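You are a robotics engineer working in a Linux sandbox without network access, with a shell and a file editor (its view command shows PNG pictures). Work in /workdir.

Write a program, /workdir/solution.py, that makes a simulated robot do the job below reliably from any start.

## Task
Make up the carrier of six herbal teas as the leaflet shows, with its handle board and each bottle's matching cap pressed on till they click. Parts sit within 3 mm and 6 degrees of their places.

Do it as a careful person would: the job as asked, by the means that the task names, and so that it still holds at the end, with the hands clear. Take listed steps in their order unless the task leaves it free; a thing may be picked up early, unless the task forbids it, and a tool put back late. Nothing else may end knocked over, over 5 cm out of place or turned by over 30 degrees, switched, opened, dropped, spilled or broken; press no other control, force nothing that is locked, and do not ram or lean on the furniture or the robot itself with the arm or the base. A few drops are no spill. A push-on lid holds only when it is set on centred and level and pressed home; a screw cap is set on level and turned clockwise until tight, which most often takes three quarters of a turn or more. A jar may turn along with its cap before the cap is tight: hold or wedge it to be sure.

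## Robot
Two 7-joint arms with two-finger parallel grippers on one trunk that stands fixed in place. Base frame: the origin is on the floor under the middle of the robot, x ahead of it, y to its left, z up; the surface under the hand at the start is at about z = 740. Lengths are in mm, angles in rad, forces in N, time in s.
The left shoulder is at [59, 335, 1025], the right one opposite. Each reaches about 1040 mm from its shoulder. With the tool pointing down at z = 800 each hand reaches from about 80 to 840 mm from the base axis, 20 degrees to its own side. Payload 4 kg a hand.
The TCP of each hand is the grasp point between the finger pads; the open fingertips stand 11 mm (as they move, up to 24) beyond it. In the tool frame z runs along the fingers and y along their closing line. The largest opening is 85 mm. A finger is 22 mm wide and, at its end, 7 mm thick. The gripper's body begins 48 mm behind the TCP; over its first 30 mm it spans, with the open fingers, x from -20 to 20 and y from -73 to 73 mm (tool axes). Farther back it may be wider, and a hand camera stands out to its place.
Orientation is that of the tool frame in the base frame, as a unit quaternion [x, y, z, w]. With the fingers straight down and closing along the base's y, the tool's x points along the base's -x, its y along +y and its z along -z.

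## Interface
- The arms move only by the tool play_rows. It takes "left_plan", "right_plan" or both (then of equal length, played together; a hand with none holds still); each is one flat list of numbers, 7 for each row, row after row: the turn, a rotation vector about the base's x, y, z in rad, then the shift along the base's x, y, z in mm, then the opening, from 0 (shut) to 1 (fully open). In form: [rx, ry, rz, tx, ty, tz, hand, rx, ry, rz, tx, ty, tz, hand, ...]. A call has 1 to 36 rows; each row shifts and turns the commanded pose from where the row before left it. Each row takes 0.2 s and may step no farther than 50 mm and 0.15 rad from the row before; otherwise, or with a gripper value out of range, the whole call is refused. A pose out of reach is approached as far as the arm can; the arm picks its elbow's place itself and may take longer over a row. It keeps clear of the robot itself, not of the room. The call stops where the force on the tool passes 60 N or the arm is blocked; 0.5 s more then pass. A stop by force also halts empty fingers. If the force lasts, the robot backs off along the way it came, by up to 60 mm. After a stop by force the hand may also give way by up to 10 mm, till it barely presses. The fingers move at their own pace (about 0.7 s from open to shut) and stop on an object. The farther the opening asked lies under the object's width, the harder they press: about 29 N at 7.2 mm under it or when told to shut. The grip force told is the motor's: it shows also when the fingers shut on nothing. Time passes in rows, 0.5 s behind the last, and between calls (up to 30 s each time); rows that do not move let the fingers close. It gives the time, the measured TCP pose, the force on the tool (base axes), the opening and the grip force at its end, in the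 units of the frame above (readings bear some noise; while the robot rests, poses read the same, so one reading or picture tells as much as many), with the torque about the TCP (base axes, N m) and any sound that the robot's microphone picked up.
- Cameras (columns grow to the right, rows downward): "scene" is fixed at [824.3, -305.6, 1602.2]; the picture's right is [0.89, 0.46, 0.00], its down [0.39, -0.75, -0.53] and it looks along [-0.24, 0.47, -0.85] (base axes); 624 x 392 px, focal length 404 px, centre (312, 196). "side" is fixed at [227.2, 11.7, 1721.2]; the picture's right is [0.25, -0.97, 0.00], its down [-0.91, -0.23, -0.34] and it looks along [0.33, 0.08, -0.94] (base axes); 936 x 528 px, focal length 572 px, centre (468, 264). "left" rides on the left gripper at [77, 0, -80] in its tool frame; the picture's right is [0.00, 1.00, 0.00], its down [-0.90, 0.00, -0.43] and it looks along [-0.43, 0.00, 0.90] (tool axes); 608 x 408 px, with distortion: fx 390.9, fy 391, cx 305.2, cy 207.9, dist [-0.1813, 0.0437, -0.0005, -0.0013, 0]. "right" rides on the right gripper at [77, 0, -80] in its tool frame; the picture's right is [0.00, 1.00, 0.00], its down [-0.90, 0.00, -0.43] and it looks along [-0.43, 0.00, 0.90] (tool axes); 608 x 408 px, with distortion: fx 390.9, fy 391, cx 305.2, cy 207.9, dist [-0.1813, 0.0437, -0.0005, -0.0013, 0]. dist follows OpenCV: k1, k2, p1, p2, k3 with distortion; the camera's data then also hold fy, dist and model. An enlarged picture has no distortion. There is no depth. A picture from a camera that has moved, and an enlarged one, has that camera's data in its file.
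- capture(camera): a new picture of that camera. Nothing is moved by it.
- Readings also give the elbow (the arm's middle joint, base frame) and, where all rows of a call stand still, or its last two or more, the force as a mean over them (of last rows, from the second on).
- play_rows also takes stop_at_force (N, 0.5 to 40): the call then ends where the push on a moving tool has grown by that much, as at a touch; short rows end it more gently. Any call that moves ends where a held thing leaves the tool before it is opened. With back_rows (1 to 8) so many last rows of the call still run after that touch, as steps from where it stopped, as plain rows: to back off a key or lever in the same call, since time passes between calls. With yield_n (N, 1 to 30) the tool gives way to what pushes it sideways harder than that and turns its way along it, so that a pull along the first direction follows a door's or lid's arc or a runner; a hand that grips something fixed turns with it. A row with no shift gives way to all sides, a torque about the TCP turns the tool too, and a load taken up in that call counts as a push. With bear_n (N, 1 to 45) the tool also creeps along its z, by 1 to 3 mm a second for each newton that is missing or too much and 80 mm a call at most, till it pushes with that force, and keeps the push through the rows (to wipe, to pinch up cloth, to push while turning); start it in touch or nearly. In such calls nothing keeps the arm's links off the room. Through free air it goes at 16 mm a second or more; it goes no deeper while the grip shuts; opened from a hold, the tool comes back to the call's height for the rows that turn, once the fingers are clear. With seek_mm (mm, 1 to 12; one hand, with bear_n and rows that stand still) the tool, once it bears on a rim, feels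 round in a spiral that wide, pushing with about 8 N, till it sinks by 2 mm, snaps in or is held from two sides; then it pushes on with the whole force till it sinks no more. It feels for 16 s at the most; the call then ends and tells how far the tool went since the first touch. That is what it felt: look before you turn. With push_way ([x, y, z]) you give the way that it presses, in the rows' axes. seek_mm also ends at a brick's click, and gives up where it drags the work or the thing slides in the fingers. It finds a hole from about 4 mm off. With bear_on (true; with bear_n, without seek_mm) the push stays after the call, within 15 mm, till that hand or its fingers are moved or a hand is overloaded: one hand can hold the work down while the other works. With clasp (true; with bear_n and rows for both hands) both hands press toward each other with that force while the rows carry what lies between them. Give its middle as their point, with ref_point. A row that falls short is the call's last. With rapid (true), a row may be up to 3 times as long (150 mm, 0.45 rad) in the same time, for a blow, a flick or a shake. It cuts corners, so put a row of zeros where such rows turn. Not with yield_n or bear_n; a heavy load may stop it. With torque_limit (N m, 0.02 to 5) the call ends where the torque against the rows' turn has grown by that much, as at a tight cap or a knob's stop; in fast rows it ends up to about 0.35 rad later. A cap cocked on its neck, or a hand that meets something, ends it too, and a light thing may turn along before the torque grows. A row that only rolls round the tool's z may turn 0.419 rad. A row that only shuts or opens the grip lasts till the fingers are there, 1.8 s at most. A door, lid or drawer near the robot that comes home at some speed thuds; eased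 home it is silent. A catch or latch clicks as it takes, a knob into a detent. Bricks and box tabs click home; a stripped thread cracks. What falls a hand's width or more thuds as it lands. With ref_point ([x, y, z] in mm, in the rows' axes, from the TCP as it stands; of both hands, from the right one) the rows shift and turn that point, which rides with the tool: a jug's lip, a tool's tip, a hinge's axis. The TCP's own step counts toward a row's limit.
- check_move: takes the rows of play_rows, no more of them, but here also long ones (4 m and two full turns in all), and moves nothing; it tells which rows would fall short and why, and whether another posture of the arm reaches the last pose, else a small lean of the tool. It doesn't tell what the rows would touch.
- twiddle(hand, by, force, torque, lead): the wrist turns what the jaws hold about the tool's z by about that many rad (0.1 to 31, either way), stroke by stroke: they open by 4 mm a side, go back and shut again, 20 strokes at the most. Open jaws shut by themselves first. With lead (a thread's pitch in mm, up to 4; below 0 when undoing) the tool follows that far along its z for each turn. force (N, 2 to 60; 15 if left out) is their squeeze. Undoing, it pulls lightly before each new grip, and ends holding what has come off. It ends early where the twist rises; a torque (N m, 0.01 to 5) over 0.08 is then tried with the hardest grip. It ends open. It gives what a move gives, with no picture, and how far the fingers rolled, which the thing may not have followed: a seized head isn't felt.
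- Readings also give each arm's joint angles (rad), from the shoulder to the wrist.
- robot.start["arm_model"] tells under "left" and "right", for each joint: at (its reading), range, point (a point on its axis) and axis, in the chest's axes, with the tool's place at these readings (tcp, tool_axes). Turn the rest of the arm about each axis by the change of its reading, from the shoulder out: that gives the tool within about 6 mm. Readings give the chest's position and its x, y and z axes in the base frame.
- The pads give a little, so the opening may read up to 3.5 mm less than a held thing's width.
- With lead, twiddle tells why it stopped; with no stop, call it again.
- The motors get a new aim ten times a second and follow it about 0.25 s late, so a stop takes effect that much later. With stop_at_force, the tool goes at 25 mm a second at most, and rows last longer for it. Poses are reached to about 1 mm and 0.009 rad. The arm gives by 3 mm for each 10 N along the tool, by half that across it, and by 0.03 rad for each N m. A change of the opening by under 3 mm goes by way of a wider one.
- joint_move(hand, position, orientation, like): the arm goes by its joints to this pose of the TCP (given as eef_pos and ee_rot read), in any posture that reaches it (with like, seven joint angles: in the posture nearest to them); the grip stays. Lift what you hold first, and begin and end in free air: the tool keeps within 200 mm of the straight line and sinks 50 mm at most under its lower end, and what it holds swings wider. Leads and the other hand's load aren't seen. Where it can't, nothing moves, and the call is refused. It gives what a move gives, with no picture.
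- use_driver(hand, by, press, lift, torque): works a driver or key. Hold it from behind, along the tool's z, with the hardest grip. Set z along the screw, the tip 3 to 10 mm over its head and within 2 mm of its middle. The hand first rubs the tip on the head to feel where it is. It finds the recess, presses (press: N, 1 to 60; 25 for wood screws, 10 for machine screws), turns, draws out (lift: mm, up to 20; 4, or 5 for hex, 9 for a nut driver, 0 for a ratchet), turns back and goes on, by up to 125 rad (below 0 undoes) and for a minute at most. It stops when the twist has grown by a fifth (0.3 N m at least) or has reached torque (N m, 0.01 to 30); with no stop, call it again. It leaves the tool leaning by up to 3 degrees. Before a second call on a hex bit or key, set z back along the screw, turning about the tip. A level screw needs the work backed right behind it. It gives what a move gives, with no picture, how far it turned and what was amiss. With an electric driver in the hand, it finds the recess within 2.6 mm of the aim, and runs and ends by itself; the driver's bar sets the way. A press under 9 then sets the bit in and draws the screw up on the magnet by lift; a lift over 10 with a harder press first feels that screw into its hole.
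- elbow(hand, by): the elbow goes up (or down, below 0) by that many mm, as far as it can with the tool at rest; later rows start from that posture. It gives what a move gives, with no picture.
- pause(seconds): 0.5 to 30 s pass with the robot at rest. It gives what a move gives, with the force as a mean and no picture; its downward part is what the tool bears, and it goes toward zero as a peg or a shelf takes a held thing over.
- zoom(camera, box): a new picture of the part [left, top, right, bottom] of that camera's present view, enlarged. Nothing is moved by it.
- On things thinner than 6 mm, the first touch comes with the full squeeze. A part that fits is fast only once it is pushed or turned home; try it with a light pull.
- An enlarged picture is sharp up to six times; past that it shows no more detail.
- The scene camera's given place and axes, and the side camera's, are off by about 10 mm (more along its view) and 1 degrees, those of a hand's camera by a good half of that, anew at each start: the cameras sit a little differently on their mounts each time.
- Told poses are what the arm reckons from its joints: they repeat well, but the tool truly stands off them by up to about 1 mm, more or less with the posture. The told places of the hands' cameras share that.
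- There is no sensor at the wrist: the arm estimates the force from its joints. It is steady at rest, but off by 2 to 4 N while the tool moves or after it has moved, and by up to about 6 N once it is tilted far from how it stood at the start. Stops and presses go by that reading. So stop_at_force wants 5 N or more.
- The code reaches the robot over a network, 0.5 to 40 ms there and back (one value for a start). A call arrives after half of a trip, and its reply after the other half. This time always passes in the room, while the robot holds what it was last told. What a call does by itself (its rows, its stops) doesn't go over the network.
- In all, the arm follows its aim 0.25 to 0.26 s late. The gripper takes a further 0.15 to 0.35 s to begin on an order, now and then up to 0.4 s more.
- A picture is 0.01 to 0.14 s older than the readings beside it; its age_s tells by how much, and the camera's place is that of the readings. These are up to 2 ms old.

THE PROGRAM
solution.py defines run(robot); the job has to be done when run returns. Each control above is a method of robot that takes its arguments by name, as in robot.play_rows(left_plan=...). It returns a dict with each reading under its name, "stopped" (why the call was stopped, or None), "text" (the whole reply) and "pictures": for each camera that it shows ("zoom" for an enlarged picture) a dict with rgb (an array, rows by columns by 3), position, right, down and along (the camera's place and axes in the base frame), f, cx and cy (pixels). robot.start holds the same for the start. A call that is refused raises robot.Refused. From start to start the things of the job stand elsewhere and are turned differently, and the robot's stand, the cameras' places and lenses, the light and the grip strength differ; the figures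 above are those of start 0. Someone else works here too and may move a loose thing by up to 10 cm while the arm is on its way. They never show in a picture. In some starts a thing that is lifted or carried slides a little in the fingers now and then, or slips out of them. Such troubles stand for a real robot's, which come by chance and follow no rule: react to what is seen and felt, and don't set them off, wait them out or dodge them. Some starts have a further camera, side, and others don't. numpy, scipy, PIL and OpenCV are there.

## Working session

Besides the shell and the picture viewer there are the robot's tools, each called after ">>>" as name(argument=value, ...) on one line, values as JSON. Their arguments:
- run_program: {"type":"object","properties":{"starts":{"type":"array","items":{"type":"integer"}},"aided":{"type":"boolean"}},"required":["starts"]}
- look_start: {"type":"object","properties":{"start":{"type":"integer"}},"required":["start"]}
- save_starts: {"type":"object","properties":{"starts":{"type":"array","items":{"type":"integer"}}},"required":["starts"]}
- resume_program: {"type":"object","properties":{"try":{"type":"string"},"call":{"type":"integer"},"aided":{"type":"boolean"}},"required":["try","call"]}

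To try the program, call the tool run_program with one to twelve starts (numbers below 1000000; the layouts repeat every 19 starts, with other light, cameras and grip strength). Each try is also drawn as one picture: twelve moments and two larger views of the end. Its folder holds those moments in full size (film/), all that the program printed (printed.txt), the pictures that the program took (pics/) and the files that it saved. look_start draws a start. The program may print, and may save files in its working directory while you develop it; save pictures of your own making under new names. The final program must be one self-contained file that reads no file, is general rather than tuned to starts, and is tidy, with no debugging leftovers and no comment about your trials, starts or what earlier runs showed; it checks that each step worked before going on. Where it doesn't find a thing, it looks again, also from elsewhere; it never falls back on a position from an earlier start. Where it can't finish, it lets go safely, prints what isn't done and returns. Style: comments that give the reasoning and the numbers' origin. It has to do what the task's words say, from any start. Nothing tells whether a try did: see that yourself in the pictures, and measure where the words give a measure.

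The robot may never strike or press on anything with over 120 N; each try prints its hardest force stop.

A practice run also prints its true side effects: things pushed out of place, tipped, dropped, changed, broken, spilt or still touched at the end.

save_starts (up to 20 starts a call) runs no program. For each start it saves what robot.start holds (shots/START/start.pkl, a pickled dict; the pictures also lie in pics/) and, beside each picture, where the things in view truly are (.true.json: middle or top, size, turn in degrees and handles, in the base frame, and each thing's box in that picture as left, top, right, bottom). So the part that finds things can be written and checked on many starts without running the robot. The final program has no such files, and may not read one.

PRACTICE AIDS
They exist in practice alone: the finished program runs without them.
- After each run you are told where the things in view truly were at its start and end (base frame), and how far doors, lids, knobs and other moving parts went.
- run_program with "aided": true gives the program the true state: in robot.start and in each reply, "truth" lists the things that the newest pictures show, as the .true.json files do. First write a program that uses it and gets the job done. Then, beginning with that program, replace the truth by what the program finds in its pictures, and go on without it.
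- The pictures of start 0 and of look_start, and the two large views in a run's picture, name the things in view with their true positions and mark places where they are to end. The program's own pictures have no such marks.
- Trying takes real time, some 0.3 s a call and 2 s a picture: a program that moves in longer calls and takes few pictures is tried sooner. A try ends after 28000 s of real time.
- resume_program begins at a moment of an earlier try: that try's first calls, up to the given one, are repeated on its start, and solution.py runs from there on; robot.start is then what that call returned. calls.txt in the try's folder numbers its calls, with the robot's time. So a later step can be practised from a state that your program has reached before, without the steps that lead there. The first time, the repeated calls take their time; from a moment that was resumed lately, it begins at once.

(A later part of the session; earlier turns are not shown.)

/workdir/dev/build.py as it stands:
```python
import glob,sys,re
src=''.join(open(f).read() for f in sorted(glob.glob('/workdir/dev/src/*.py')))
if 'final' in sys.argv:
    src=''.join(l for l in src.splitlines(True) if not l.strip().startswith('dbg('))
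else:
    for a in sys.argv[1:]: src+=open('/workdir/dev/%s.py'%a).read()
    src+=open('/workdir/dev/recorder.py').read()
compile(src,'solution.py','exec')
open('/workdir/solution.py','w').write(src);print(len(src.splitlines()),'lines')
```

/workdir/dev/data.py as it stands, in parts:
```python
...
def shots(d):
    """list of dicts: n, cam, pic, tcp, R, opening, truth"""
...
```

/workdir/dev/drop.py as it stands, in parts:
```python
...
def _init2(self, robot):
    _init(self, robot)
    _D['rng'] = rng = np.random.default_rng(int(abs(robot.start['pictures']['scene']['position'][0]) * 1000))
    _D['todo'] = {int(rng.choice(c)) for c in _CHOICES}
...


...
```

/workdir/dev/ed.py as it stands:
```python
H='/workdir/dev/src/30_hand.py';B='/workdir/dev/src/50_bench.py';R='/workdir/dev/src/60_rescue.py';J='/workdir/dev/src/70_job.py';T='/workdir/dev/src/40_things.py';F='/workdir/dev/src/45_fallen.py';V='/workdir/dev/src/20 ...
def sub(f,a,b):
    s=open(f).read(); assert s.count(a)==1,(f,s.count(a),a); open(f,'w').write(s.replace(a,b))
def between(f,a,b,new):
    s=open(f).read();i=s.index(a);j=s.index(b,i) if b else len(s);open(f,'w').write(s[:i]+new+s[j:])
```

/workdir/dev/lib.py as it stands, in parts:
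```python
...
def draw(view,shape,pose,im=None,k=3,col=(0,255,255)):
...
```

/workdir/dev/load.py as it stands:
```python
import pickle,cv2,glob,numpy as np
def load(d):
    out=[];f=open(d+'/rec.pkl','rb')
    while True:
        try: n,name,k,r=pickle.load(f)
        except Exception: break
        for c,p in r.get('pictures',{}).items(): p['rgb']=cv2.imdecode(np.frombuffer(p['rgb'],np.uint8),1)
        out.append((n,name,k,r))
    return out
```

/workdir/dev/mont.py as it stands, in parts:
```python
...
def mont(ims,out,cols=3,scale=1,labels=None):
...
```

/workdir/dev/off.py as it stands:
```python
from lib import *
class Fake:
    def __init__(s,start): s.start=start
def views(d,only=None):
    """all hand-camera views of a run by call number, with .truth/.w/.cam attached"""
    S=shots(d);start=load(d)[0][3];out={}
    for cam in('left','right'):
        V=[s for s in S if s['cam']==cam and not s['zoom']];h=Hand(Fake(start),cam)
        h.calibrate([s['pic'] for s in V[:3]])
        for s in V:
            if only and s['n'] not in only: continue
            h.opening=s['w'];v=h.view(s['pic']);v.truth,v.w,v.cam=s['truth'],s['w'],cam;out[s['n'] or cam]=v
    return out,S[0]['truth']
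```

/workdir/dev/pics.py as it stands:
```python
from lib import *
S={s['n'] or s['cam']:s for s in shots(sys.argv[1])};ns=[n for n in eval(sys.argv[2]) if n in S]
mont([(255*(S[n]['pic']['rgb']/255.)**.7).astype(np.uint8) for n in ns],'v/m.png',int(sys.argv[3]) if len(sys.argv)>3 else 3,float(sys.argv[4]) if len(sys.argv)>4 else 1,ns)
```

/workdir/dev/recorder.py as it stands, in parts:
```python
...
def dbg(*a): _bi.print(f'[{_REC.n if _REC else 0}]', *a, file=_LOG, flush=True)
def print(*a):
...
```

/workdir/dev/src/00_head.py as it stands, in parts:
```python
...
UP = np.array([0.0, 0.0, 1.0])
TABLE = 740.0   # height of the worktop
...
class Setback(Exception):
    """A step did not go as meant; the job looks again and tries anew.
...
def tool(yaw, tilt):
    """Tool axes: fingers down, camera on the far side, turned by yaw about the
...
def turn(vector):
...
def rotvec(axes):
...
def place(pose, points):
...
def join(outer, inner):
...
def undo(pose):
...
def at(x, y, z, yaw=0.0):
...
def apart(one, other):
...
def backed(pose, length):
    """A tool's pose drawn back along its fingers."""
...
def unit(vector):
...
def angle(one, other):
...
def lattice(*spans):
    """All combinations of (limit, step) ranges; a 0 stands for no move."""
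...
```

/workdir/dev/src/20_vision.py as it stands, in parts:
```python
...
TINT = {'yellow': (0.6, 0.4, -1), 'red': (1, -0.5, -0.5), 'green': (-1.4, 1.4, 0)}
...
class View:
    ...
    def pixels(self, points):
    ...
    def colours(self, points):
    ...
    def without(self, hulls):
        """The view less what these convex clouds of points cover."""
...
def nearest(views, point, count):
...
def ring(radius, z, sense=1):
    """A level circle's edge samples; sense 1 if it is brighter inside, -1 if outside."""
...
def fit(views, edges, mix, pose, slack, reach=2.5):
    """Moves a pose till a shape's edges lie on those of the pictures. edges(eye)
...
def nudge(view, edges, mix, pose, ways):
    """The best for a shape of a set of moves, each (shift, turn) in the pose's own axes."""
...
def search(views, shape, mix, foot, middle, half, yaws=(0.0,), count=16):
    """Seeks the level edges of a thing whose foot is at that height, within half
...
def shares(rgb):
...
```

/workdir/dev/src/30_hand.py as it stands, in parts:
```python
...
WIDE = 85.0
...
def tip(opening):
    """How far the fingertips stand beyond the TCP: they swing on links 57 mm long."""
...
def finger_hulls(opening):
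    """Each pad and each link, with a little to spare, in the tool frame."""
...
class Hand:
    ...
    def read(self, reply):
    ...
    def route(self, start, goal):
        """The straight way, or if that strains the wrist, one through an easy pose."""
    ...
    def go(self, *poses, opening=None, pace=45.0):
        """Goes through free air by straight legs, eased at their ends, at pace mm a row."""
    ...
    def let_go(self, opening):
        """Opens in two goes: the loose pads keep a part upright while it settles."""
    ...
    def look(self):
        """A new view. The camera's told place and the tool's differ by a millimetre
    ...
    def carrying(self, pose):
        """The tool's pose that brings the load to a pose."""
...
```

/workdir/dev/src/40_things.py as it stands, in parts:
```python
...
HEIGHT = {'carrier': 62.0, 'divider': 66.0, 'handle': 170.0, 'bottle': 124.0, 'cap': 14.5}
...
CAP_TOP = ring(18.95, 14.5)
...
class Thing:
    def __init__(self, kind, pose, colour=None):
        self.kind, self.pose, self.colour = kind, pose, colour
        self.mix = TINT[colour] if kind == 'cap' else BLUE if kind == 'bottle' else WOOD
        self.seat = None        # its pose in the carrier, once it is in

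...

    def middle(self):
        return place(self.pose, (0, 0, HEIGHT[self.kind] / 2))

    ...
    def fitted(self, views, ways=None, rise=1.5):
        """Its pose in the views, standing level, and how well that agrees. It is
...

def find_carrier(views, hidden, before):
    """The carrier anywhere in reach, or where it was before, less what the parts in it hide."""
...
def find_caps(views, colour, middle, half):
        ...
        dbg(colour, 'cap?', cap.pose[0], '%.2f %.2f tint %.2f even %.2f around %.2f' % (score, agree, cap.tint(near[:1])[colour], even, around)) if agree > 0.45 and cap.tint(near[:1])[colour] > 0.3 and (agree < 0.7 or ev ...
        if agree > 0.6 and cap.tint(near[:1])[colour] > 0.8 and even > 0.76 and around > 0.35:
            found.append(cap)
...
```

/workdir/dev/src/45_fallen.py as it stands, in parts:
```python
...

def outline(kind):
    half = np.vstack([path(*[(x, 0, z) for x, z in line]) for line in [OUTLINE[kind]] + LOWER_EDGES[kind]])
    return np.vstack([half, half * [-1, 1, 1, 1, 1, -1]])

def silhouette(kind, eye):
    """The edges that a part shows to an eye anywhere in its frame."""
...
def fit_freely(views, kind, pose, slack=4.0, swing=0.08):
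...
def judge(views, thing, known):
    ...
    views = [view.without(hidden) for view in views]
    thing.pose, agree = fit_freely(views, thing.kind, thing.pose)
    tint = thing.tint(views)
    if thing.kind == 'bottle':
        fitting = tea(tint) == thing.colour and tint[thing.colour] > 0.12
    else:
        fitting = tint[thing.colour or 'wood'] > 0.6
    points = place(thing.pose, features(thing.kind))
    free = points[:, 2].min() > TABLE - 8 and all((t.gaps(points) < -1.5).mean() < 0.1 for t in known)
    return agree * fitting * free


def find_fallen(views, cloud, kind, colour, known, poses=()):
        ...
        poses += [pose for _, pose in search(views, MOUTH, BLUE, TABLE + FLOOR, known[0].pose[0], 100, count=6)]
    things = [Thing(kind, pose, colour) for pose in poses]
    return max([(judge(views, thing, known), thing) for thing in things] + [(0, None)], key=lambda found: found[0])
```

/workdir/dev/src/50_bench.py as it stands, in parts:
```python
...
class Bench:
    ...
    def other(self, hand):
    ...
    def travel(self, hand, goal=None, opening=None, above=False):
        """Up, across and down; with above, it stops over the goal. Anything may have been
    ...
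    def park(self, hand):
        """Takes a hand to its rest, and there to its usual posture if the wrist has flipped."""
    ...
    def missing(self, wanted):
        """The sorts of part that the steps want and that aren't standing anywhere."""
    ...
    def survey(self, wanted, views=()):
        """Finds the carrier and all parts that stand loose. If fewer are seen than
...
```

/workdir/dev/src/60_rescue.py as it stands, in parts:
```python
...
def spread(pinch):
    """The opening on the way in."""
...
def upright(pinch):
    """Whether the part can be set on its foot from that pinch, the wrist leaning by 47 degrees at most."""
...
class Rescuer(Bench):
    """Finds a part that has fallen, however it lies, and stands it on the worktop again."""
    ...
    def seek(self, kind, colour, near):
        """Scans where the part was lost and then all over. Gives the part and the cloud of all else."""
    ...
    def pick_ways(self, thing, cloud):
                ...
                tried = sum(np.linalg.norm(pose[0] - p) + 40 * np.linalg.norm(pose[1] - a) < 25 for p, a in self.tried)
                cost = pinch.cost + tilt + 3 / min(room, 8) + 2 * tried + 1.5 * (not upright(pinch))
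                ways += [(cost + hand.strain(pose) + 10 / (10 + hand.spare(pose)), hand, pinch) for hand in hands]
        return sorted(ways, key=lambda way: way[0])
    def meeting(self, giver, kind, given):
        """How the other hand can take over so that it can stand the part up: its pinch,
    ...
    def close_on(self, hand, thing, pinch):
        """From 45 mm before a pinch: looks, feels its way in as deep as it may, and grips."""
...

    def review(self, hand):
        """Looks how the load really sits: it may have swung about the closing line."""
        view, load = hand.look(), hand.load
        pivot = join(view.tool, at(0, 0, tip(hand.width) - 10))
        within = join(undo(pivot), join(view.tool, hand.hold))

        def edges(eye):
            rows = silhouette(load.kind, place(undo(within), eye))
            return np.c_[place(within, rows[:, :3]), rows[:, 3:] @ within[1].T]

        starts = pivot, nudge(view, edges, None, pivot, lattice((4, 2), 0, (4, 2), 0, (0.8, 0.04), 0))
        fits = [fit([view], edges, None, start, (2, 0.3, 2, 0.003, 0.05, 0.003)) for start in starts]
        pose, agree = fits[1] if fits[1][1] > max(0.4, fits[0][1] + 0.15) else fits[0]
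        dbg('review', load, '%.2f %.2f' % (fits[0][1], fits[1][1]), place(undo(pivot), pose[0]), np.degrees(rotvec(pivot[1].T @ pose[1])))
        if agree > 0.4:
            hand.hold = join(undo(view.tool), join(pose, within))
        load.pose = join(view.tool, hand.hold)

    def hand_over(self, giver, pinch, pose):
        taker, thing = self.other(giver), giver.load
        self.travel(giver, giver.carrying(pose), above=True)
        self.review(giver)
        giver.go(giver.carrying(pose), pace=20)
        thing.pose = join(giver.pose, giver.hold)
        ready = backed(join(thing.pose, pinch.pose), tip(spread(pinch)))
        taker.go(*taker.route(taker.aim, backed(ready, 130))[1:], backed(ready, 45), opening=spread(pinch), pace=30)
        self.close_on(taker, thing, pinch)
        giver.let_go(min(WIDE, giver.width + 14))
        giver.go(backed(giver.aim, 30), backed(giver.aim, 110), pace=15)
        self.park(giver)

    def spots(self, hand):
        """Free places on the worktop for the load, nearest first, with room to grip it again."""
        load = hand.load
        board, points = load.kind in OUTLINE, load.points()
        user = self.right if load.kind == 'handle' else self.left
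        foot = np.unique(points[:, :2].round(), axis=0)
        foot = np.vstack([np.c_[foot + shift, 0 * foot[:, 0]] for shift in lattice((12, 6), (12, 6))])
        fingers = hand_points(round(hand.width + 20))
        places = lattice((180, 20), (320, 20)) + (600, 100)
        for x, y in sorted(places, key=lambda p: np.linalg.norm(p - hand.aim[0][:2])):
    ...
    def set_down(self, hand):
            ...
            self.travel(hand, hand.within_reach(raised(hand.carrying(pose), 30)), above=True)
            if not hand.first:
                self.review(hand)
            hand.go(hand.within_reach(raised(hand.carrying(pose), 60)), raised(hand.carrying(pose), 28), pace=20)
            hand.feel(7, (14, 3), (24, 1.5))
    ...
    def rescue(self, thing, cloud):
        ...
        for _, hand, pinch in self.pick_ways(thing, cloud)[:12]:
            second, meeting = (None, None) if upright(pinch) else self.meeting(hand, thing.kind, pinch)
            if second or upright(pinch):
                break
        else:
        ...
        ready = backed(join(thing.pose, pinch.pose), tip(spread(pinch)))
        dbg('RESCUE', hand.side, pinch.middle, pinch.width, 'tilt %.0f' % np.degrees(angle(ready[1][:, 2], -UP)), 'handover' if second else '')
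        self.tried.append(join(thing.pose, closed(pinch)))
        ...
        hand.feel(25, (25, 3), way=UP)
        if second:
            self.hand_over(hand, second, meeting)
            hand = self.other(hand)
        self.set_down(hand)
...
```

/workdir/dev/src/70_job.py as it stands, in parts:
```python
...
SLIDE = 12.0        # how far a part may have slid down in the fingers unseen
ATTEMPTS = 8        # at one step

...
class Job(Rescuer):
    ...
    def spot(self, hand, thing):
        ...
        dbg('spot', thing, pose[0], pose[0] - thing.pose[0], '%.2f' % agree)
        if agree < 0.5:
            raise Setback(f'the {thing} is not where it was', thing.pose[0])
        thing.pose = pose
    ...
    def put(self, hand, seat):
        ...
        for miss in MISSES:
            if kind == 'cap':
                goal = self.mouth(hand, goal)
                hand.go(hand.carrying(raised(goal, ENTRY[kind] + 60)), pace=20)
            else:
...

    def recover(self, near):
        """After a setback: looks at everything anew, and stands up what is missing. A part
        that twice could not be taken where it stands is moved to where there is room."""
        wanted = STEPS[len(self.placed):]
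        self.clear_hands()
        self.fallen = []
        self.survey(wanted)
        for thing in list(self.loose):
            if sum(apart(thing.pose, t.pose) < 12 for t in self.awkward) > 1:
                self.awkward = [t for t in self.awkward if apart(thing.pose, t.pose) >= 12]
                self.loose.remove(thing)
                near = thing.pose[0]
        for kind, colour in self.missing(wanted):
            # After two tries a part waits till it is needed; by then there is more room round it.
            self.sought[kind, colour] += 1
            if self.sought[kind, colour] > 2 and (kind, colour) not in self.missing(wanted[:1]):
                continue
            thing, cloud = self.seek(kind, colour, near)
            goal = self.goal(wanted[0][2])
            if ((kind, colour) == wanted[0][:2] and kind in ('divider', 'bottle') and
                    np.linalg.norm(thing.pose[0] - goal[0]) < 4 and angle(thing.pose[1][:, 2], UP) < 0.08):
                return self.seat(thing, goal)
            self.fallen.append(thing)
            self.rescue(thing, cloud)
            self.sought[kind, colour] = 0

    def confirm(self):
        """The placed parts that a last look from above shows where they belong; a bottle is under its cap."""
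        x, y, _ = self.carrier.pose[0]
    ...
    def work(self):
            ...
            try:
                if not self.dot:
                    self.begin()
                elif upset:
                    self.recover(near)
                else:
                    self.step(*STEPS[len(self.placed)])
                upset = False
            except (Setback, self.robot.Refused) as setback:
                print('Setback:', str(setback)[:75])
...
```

View /workdir/v/m1.png

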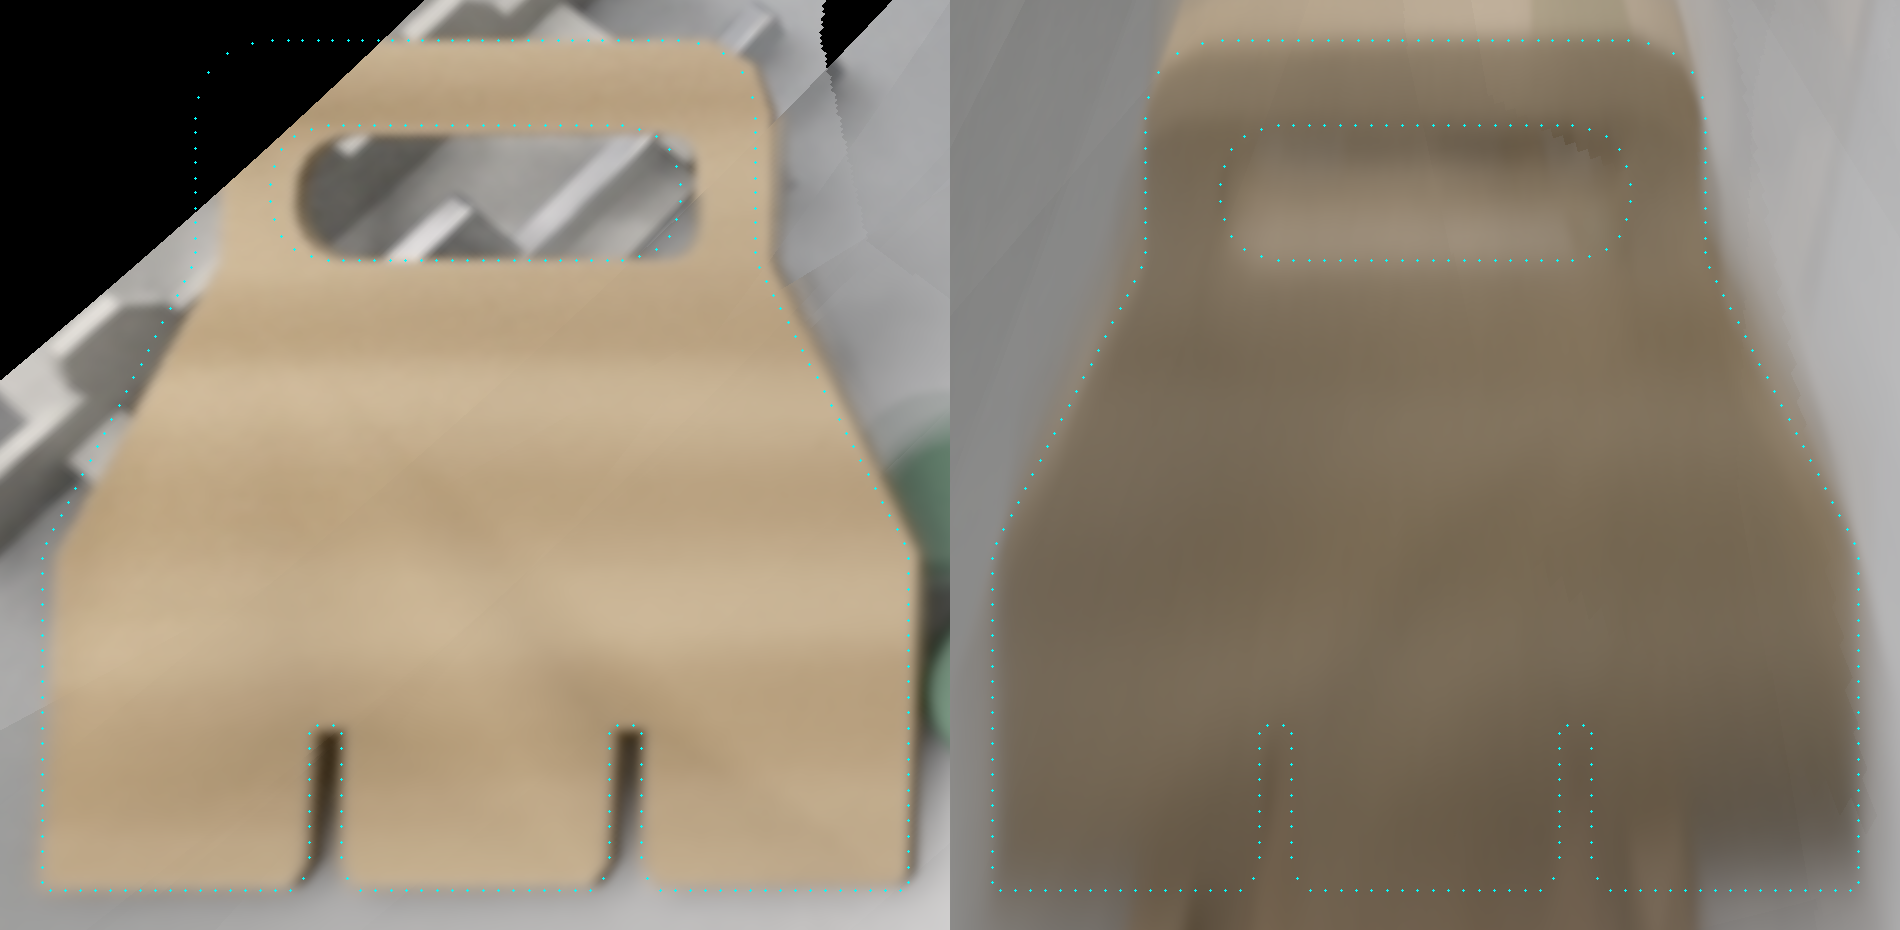

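```bash
cd /workdir && sed -i "s#'v/m.png'#'/workdir/v/m.png'#" dev/pics.py && python dev/pics.py runs/013_start38 "[249,257,260,271]" 2 0.9; grep review runs/013_start*/log.txt | cut -c1-120
```

```text
runs/013_start38/log.txt:[94] review divider 0.86 0.82 [ 0.63 -0.12  0.83] [-0.09  1.22 -0.02]
runs/013_start38/log.txt:[257] review yellow bottle 0.40 0.53 [-2.79  0.18  0.55] [ 0.   -0.85 -0.01]
runs/013_start38/log.txt:[271] review yellow bottle 0.20 0.26 [-1.43 -0.01 -0.13] [-0.    1.83  0.  ]
runs/013_start39/log.txt:[203] review yellow bottle 0.76 0.65 [0.99 0.36 1.74] [0.06 1.05 0.07]
runs/013_start41/log.txt:[228] review green bottle 0.74 0.69 [-0.55  0.02 -0.32] [-0.05 -1.01 -0.  ]
runs/013_start42/log.txt:[259] review green bottle 0.75 0.75 [ 0.53 -0.04 -2.14] [-0.   -0.08  0.  ]
runs/013_start42/log.txt:[272] review green bottle 0.53 0.60 [-3.34  0.    3.06] [0.18 0.36 0.  ]
```

View /workdir/v/m.png

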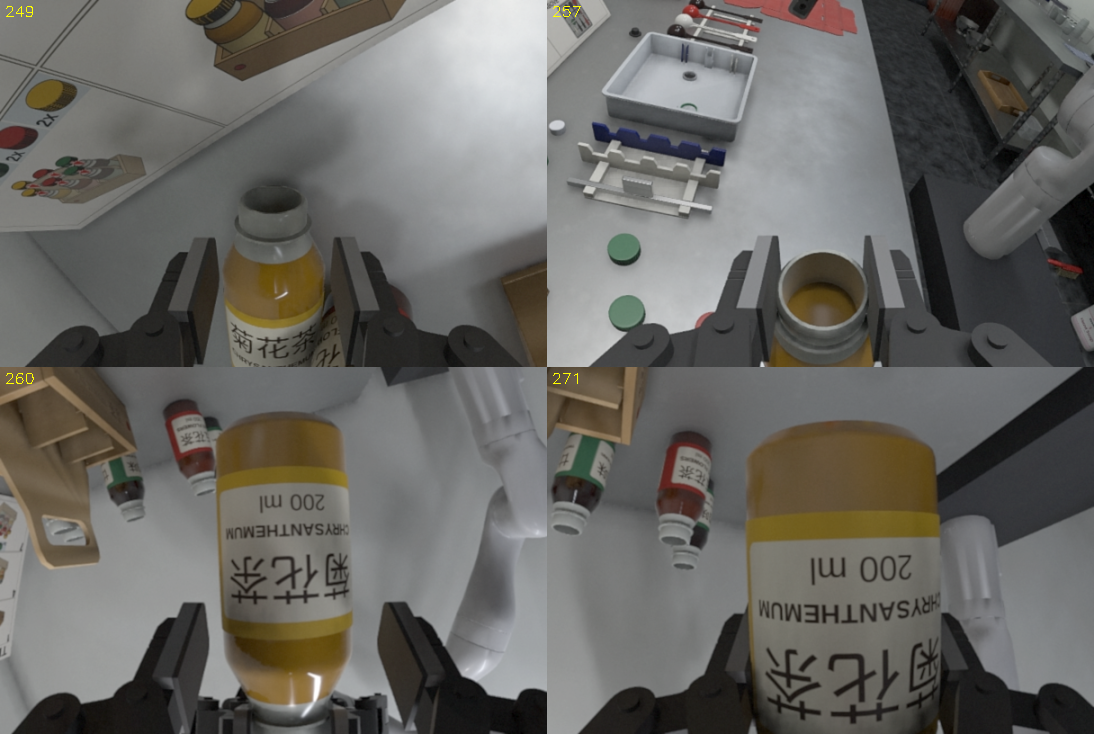

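```bash
cd /workdir/dev && python - <<'EOF'
from off import *
d='../runs/013_start39'
ns=[s['n'] for s in shots(d) if s['n']>452]
V,_=views(d,ns);ims=[]
for n in ns[-5:]+ns[:3]:
    v=V[n];u=v.pixels(np.array([534,-27,750.])).round().astype(int)
    if 40<u[0]<568 and 40<u[1]<368: ims.append(cv2.resize((255*(v.rgb[u[1]-40:u[1]+40,u[0]-40:u[0]+40]/255)**.7).astype(np.uint8),None,fx=4,fy=4,interpolation=cv2.INTER_CUBIC));print(n,v.eye)
mont(ims,'../v/m.png',4,1,range(len(ims)))
EOF
```

```text
465 [ 535.7   -27.79 1111.84]
467 [ 574.7   -27.39 1112.24]
469 [  535.2     13.01  1113.04]
471 [ 495.2   -27.69 1112.34]
473 [ 535.61  -67.49 1112.34]
454 [  671.77    39.5   1112.84]
458 [  671.67    81.    1113.04]
```

View /workdir/v/m.png

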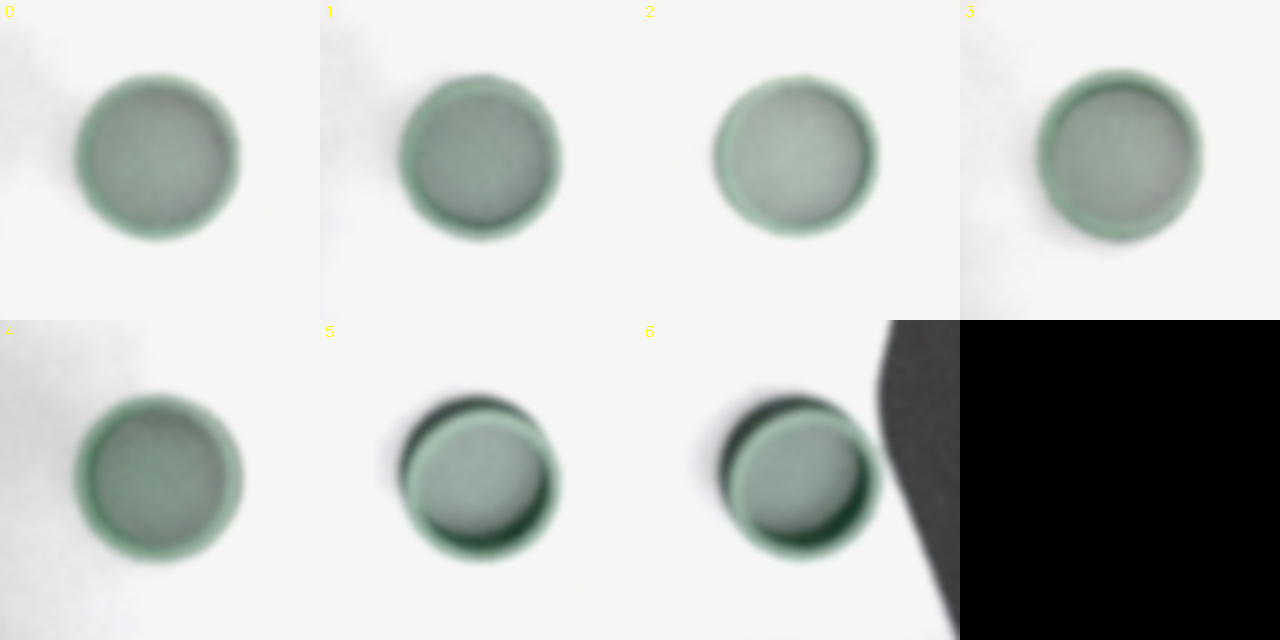

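```bash
cd /workdir/dev && cat > t_hol.py <<'EOF'
from off import *
def crescents(views, pose, colour):
    found = []
    for view in views:
        eye = place(undo(pose), view.eye) - (0, 0, 14.5)
        slant = np.hypot(*eye[:2]) / max(eye[2], 1e-3)
        rim = ring(1, 0)[:, :3]
        rim = rim[rim @ unit(eye * (1, 1, 0)) < -0.8]
        wall, floor = (view.colours(place(pose, rim * r + (0, 0, 14.5))) for r in (16 - 5 * slant, -9))
        if 0.25 < slant < 1.1 and len(wall) == len(floor) == len(rim):
            found.append((round(slant,2),round(float(np.median(wall.sum(1)) / np.median(floor.sum(1))),2),round(float(shares(np.vstack([wall,floor]))[colour]),1)))
    return found
allr=[]
for d in sorted(glob.glob('../runs/010_*'))+['../runs/013_start39']:
    S=shots(d);ns=[s['n'] for s in S if s['cam']=='left' and (8<s['n']<24 or '013' in d and s['n']>425)]
    V,T=views(d,ns);V=list(V.values())
    caps=[t for t in T if 'cap' in t['name']] if '010' in d else [dict(name='green',centre=[534,-27,747])]
    if '013' in d: V=V[6:]
    for t in caps:
        c=Thing('cap',at(*t['centre'][:2],740),t['name'].split()[0]);c.pose,a=c.fitted(nearest(V,c.pose[0],3))
        r=crescents(V,c.pose,c.colour);allr+=[x[1] for x in r if x[2]>.7]
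        if '013' in d or not r or min(x[1] for x in r)<.8: print(d[-8:],c,t['centre'],[tuple(map(float,x)) for x in r])
print(np.percentile(allr,[1,5,25,50,75,95,99]))
EOF
python t_hol.py
```

```text
_start23 red cap [574.0, -27.0, 747.0] [(0.91, 0.72, 0.6), (0.42, 0.97, 1.0), (0.36, 0.99, 1.0), (0.4, 0.96, 1.0)]
_start39 green cap [534, -27, 747] [(0.85, 0.15, 1.0), (0.49, 0.21, 1.0), (0.45, 0.29, 1.0), (0.4, 0.24, 1.0), (0.64, 0.18, 1.0), (0.4, 0.43, 1.0), (0.42, 0.24, 1.0), (0.53, 0.2, 1.0), (0.48, 0.2, 1.0), (0.33, 0.26, 0.5), (0.39, 0.24, 0.8)]
[ 0.2   0.91  0.95  0.98  0.99  1.01  1.07]
```

```bash
cd /workdir/dev && cat data.py | head -30; cat > replay.py <<'EOF'
"""replays a recorded run through the current source; stops (raises Stop) when call `until` is asked for"""
from lib import *
class Stop(BaseException): pass
class Replay:
    class Refused(Exception): pass
    def __init__(s,d,until):
        s.L=load(d);s.start=s.L[0][3];s.n=0;s.until=until
    def __getattr__(s,name):
        def call(**k):
            s.n+=1
            if s.n>=s.until or s.n>=len(s.L): raise Stop()
            n,nm,kk,r=s.L[s.n]
            if nm!=name: print('DIVERGED at',n,nm,name);raise Stop()
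            if 'refused' in r: raise s.Refused(r['refused'])
            return r
        return call
def replay(d,until,extra=None):
    import lib
    if extra: exec(open('/workdir/dev/%s.py'%extra).read(),lib.__dict__)
    r=Replay(d,until);job=lib.Job(r)
    try: job.work()
    except Stop: pass
    job.robot=job.left.robot=job.right.robot=None
    return job,r
EOF
python - <<'EOF'
from replay import *
import lib
saved=[]
o=Rescuer.review
def rv(self,hand):
    saved.append((hand.robot.n+1,hand.hold,hand.width,hand.load.kind,hand.view(hand.robot.L[hand.robot.n+1][3]['pictures'][hand.side]),hand.robot.L[hand.robot.n+1][3]['truth']));o(self,hand)
Rescuer.review=rv
t=time.time()
exec(open('drop.py').read(),lib.__dict__)
for d,u in((38,275),(39,206),(41,230),(42,275)): replay('../runs/013_start%d'%d,u);print(time.time()-t)
pickle.dump(saved,open('/tmp/reviews.pkl','wb'));print(len(saved))
EOF
```

```text
import sys,glob,pickle,numpy as np,cv2
sys.path.insert(0,'/workdir/dev')
from load import load
from scipy.spatial.transform import Rotation as Rot
def shots(d):
    """list of dicts: n, cam, pic, tcp, R, opening, truth"""
    out=[];last={}
    for n,name,k,r in load(d):
        if 'left_eef_pos' in r: last=r
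        for c,p in r.get('pictures',{}).items():
            cam=k.get('camera',c)
            e=dict(n=n,cam=cam,pic=p,truth=r.get('truth'),zoom=c=='zoom')
            if cam in('left','right'):
                e.update(tcp=np.array(last[cam+'_eef_pos']),R=Rot.from_quat(last[cam+'_ee_rot']).as_matrix(),w=last[cam+'_opening'])
            out.append(e)
    return out
Setback: the divider has slipped out
Setback: the yellow bottle has slipped out
102.71386075019836
Setback: the yellow bottle has slipped out
180.9018919467926
Setback: the green bottle has slipped out
223.7264633178711
Setback: the handle has slipped out
Setback: the green bottle has slipped out
276.12899589538574
7
```

```bash
cd /workdir/dev && cat > t_rev.py <<'EOF'
from lib import *
ims=[]
for n,hold,width,kind,view,truth in pickle.load(open('/tmp/reviews.pkl','rb')):
    pivot = join(view.tool, at(0, 0, tip(width) - 10))
    within = join(undo(pivot), join(view.tool, hold))
    def edges(eye):
        rows = silhouette(kind, place(undo(within), eye))
        return np.c_[place(within, rows[:, :3]), rows[:, 3:] @ within[1].T]
    t=min([t for t in truth if ('tea' if kind=='bottle' else kind) in t['name']],key=lambda t:np.linalg.norm(t['centre']-view.tool[0]))
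    out=[]
    for sw in np.arange(-0.75,0.76,0.15):
        st=join(pivot,(np.zeros(3),turn((0,sw,0))))
        st=nudge(view,edges,None,st,lattice((8,2),0,(8,2),0,(0.06,0.03),0))
        pose,a=fit([view],edges,None,st,(2,0.3,2,0.003,0.05,0.003))
        P=join(pose,within);m=place(P,(0,0,HEIGHT[kind]/2))
        out.append((a,'%.2f sw %.0f err %.0f tilt %.0f'%(a,np.degrees(rotvec(pivot[1].T@pose[1])[1]),np.linalg.norm(m-t['centre']),np.degrees(angle(P[1][:,2],UP))),P))
    out.sort(key=lambda o:-o[0]);print(n,kind,'true tilt',t['tilt'],'|',' | '.join(o[1] for o in out[:4]))
    ims.append(draw(view,lambda e:silhouette(kind,e),out[0][2],k=1))
mont(ims,'../v/m.png',4,0.7,range(len(ims)))
EOF
python t_rev.py
```

```text
94 divider true tilt 1 | 0.88 sw 4 err 3 tilt 4 | 0.86 sw -15 err 7 tilt 15 | 0.84 sw 1 err 2 tilt 1 | 0.84 sw -7 err 4 tilt 7
257 bottle true tilt 16 | 0.58 sw 37 err 18 tilt 23 | 0.53 sw 19 err 3 tilt 18 | 0.53 sw -0 err 16 tilt 29 | 0.51 sw -20 err 33 tilt 45
271 bottle true tilt 22 | 0.40 sw -35 err 13 tilt 35 | 0.39 sw -9 err 25 tilt 9 | 0.36 sw 47 err 24 tilt 47 | 0.35 sw -29 err 19 tilt 29
203 bottle true tilt 2 | 0.72 sw 9 err 11 tilt 9 | 0.72 sw 12 err 12 tilt 11 | 0.65 sw 5 err 6 tilt 5 | 0.62 sw -6 err 6 tilt 6
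228 bottle true tilt 12 | 0.70 sw 2 err 2 tilt 11 | 0.66 sw 2 err 2 tilt 11 | 0.62 sw -39 err 41 tilt 46 | 0.62 sw -5 err 7 tilt 14
259 bottle true tilt 47 | 0.75 sw -0 err 3 tilt 47 | 0.75 sw -0 err 3 tilt 47 | 0.69 sw 35 err 10 tilt 18 | 0.64 sw 43 err 6 tilt 15
272 bottle true tilt 3 | 0.75 sw -2 err 4 tilt 2 | 0.62 sw -40 err 31 tilt 40 | 0.60 sw -1 err 3 tilt 1 | 0.50 sw -34 err 29 tilt 34
```

View /workdir/v/m.png

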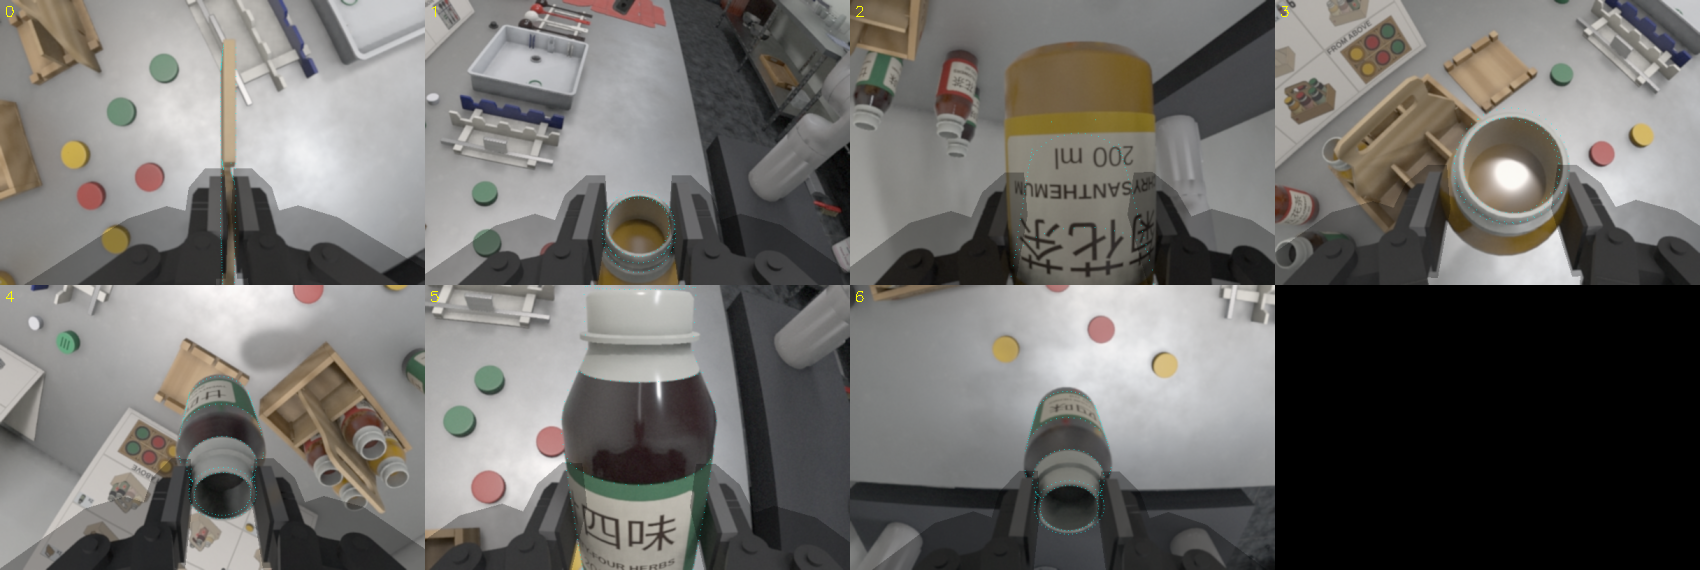

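```bash
cd /workdir/dev && python - <<'EOF'
from ed import *
sub(T,"self.mix = TINT[colour] if kind == 'cap'","self.mix = TINT.get(colour) if kind == 'cap'")
sub(T,"def find_carrier(",'''def hollow(views, pose):
    """Whether what is taken for a cap's top is its open end. Seen at a slant, the inner
    wall then shows on the far side, under half as bright as the rest; a top is even."""
    rim, ratios = ring(1, 0)[:, :3], []
    for view in views:
        eye = place(undo(pose), view.eye) - (0, 0, 14.5)
        slant, far = np.hypot(*eye[:2]) / max(eye[2], 1e-3), rim[rim @ unit(eye * (1, 1, 0)) < -0.8]
        if 0.25 < slant < 1.1:
            wall, floor = (view.colours(place(pose, far * r + (0, 0, 14.5))) for r in (16 - 5 * slant, -9))
            if len(wall) == len(floor) == len(far):
                ratios.append(np.median(wall.sum(1)) / (np.median(floor.sum(1)) + 1))
    return bool(ratios) and np.median(ratios) < 0.66


def find_carrier(''')
sub(T,"and even > 0.76 and around > 0.35:","and even > 0.76 and around > 0.35 and not hollow(views, cap.pose):")
sub(F,"""    thing.pose, agree = fit_freely(views, thing.kind, thing.pose)
    tint = thing.tint(views)
""","""    thing.pose, agree = fit_freely(views, thing.kind, thing.pose)
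    if thing.kind == 'cap':         # its edges fit either way up
        thing.pose, over = sorted((thing.pose, join(thing.pose, FLIP)), key=lambda pose: -pose[1][2, 2])
    tint = thing.tint(views)
    if thing.kind == 'cap' and hollow(views, thing.pose):
        thing.pose = over
""")
sub(F,"""    return agree * fitting * free
""","""    new = all(t.kind != thing.kind or np.linalg.norm(t.middle() - thing.middle()) > 8 for t in known)
    return agree * fitting * free * new
""")
sub(F,"""

def outline(kind):""","""
FLIP = np.array([0, 0, HEIGHT['cap']]), np.diag([1.0, -1, -1])


def outline(kind):""")
sub(F,"""    things = [Thing(kind, pose, colour) for pose in poses]""","""    if kind == 'cap':
        poses += [pose for _, pose in search(views, CAP_TOP, TINT[colour], TABLE, views[0].eye, 170, count=4)]
    things = [Thing(kind, pose, colour) for pose in poses]""")
sub(T,"""    def middle(self):
        return place(self.pose, (0, 0, HEIGHT[self.kind] / 2))""","""    def middle(self):
        return place(self.pose, (0, 0, HEIGHT.get(self.kind, 0) / 2))""")
sub(R,"""                cost = pinch.cost + tilt + 3 / min(room, 8) + 2 * tried + 1.5 * (not upright(pinch))
""","""                # A full bottle held beside its middle swings down in the pads as it is lifted.
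                lever = np.linalg.norm((place(thing.pose, pinch.middle) - thing.middle())[:2]) * (thing.kind == 'bottle')
                cost = pinch.cost + tilt + 3 / min(room, 8) + 2 * tried + 1.5 * (not upright(pinch)) + (lever / 30) ** 2
""")
between(R,"    def review(self, hand):","    def spots(self",'''    def review(self, hand):
        """Looks with both cameras how the load really sits: it may have swung about the
        closing line, which the holder's alone can't tell. Gives that swing."""
        own, load = hand.look(), hand.load
        views = own, self.other(hand).look().without([place(own.tool, h) for h in finger_hulls(hand.opening)])
        pivot = join(own.tool, at(0, 0, tip(hand.width) - 10))
        within = join(undo(pivot), join(own.tool, hand.hold))

        def edges(eye):
            rows = silhouette(load.kind, place(undo(within), eye))
            return np.c_[place(within, rows[:, :3]), rows[:, 3:] @ within[1].T]

        fits = []
        for swing in np.arange(-0.75, 0.8, 0.15):
            start = join(pivot, (np.zeros(3), turn((0, swing, 0))))
            start = nudge(views[1], edges, None, start, lattice((8, 2), 0, (8, 2), 0, (0.06, 0.03), 0))
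            pose, agree = fit(views, edges, None, start, (2, 0.7, 2, 0.01, 0.05, 0.01))
            fits.append((agree - 0.15 * abs(swing), pose))
        agree, pose = max(fits + [(fit(views, edges, None, pivot, (1, 0.7, 1, 0.01, 0.01, 0.01))[1] + 0.04, pivot)],
                          key=lambda found: found[0])
        dbg('review', load, '%.2f' % agree, place(undo(pivot), pose[0]), np.degrees(rotvec(pivot[1].T @ pose[1])))
        pose = pose if agree > 0.33 else pivot
        load.pose = join(pose, within)
        hand.hold = join(undo(own.tool), load.pose)
        return abs(rotvec(pivot[1].T @ pose[1])[1])

    def hand_over(self, giver, given):
        """The other hand takes the load over in the air. If the load
        has swung in the pads, the meeting is planned anew."""
        taker, thing = self.other(giver), giver.load
        for last in (False, False, True):
            pinch, pose = self.meeting(giver, thing.kind, given._replace(pose=backed(undo(giver.hold), -tip(given.width))))
            if not pinch:
                raise Setback(f'the {thing} cannot change hands as it is held')
            self.travel(giver, giver.carrying(pose))
            ready = backed(join(pose, pinch.pose), tip(spread(pinch)))
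            taker.go(*taker.route(taker.aim, backed(ready, 130))[1:], opening=spread(pinch), pace=30)
            if self.review(giver) < 0.15 or last:
                break
            self.park(taker)
        taker.go(backed(join(thing.pose, pinch.pose), tip(spread(pinch)) + 45), pace=20)
        self.close_on(taker, thing, pinch)
        giver.let_go(min(WIDE, giver.width + 14))
        giver.go(backed(giver.aim, 30), backed(giver.aim, 110), pace=15)
        self.park(giver)

''')
sub(R,"""            if not hand.first:
                self.review(hand)
""","")
sub(R,"""            second, meeting = (None, None) if upright(pinch) else self.meeting(hand, thing.kind, pinch)
            if second or upright(pinch):
                break""","""            if upright(pinch) or self.meeting(hand, thing.kind, pinch)[0]:
                break""")
sub(R,"'handover' if second else ''","'' if upright(pinch) else 'handover'")
sub(R,"""        if second:
            self.hand_over(hand, second, meeting)
""","""        if not upright(pinch):
            self.hand_over(hand, pinch)
""")
between(J,"    def recover(self","    def confirm(",'''    def recover(self, near):
        """After a setback: looks at everything anew, and stands up one part that is missing.
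        A part that twice could not be taken where it stands is moved to where there is
        room. True if there was nothing more to do."""
        wanted = STEPS[len(self.placed):]
        self.clear_hands()
        self.survey(wanted)
        for thing in list(self.loose):
            if sum(apart(thing.pose, t.pose) < 12 for t in self.awkward) > 1:
                self.awkward = [t for t in self.awkward if apart(thing.pose, t.pose) >= 12]
                self.loose.remove(thing)
                near = thing.pose[0]
        # After two tries a part waits till it is needed; by then there is more room round it.
        sorts = self.missing(wanted[:1]) + [sort for sort in self.missing(wanted) if self.sought[sort] < 2]
        self.fallen = [t for t in self.fallen if (t.kind, t.colour) in set(self.missing(wanted)) - set(sorts[:1])]
        if sorts:
            self.sought[sorts[0]] += 1
            thing, cloud = self.seek(*sorts[0], near)
            goal = self.goal(wanted[0][2])
            if (sorts[0] == wanted[0][:2] and thing.kind in ('divider', 'bottle') and
                    np.linalg.norm(thing.pose[0] - goal[0]) < 4 and angle(thing.pose[1][:, 2], UP) < 0.08):
                self.seat(thing, goal)      # it has fallen into its seat
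            else:
                self.fallen.append(thing)
                self.rescue(thing, cloud)
        return not sorts

''')
sub(J,"""                if not self.dot:
                    self.begin()
                elif upset:
                    self.recover(near)
                else:
                    self.step(*STEPS[len(self.placed)])
                upset = False
""","""                if not self.dot:
                    self.begin()
                elif upset:
                    attempts[len(self.placed)] += 0.5
                    upset = not self.recover(near)
                else:
                    self.step(*STEPS[len(self.placed)])
""")
sub(J,"ATTEMPTS = 8 ","ATTEMPTS = 12")
sub(J,"""        if agree < 0.5:
            raise Setback(f'the {thing} is not where it was', thing.pose[0])""","""        if agree < 0.5 or thing.kind == 'cap' and hollow(views, pose):
            raise Setback(f'the {thing} is not as it was', thing.pose[0])""")
EOF
sed -i 's/_CHOICES = .*/_CHOICES = [(0, 1, 2), (0, 1, 2), range(3, 9), range(9, 15), range(9, 15)]/; s/{.divider.: 16, .handle.: 34}/{"divider": 11, "handle": 34}/' drop.py; cd .. && python dev/build.py drop
```

```text
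1848 lines
```

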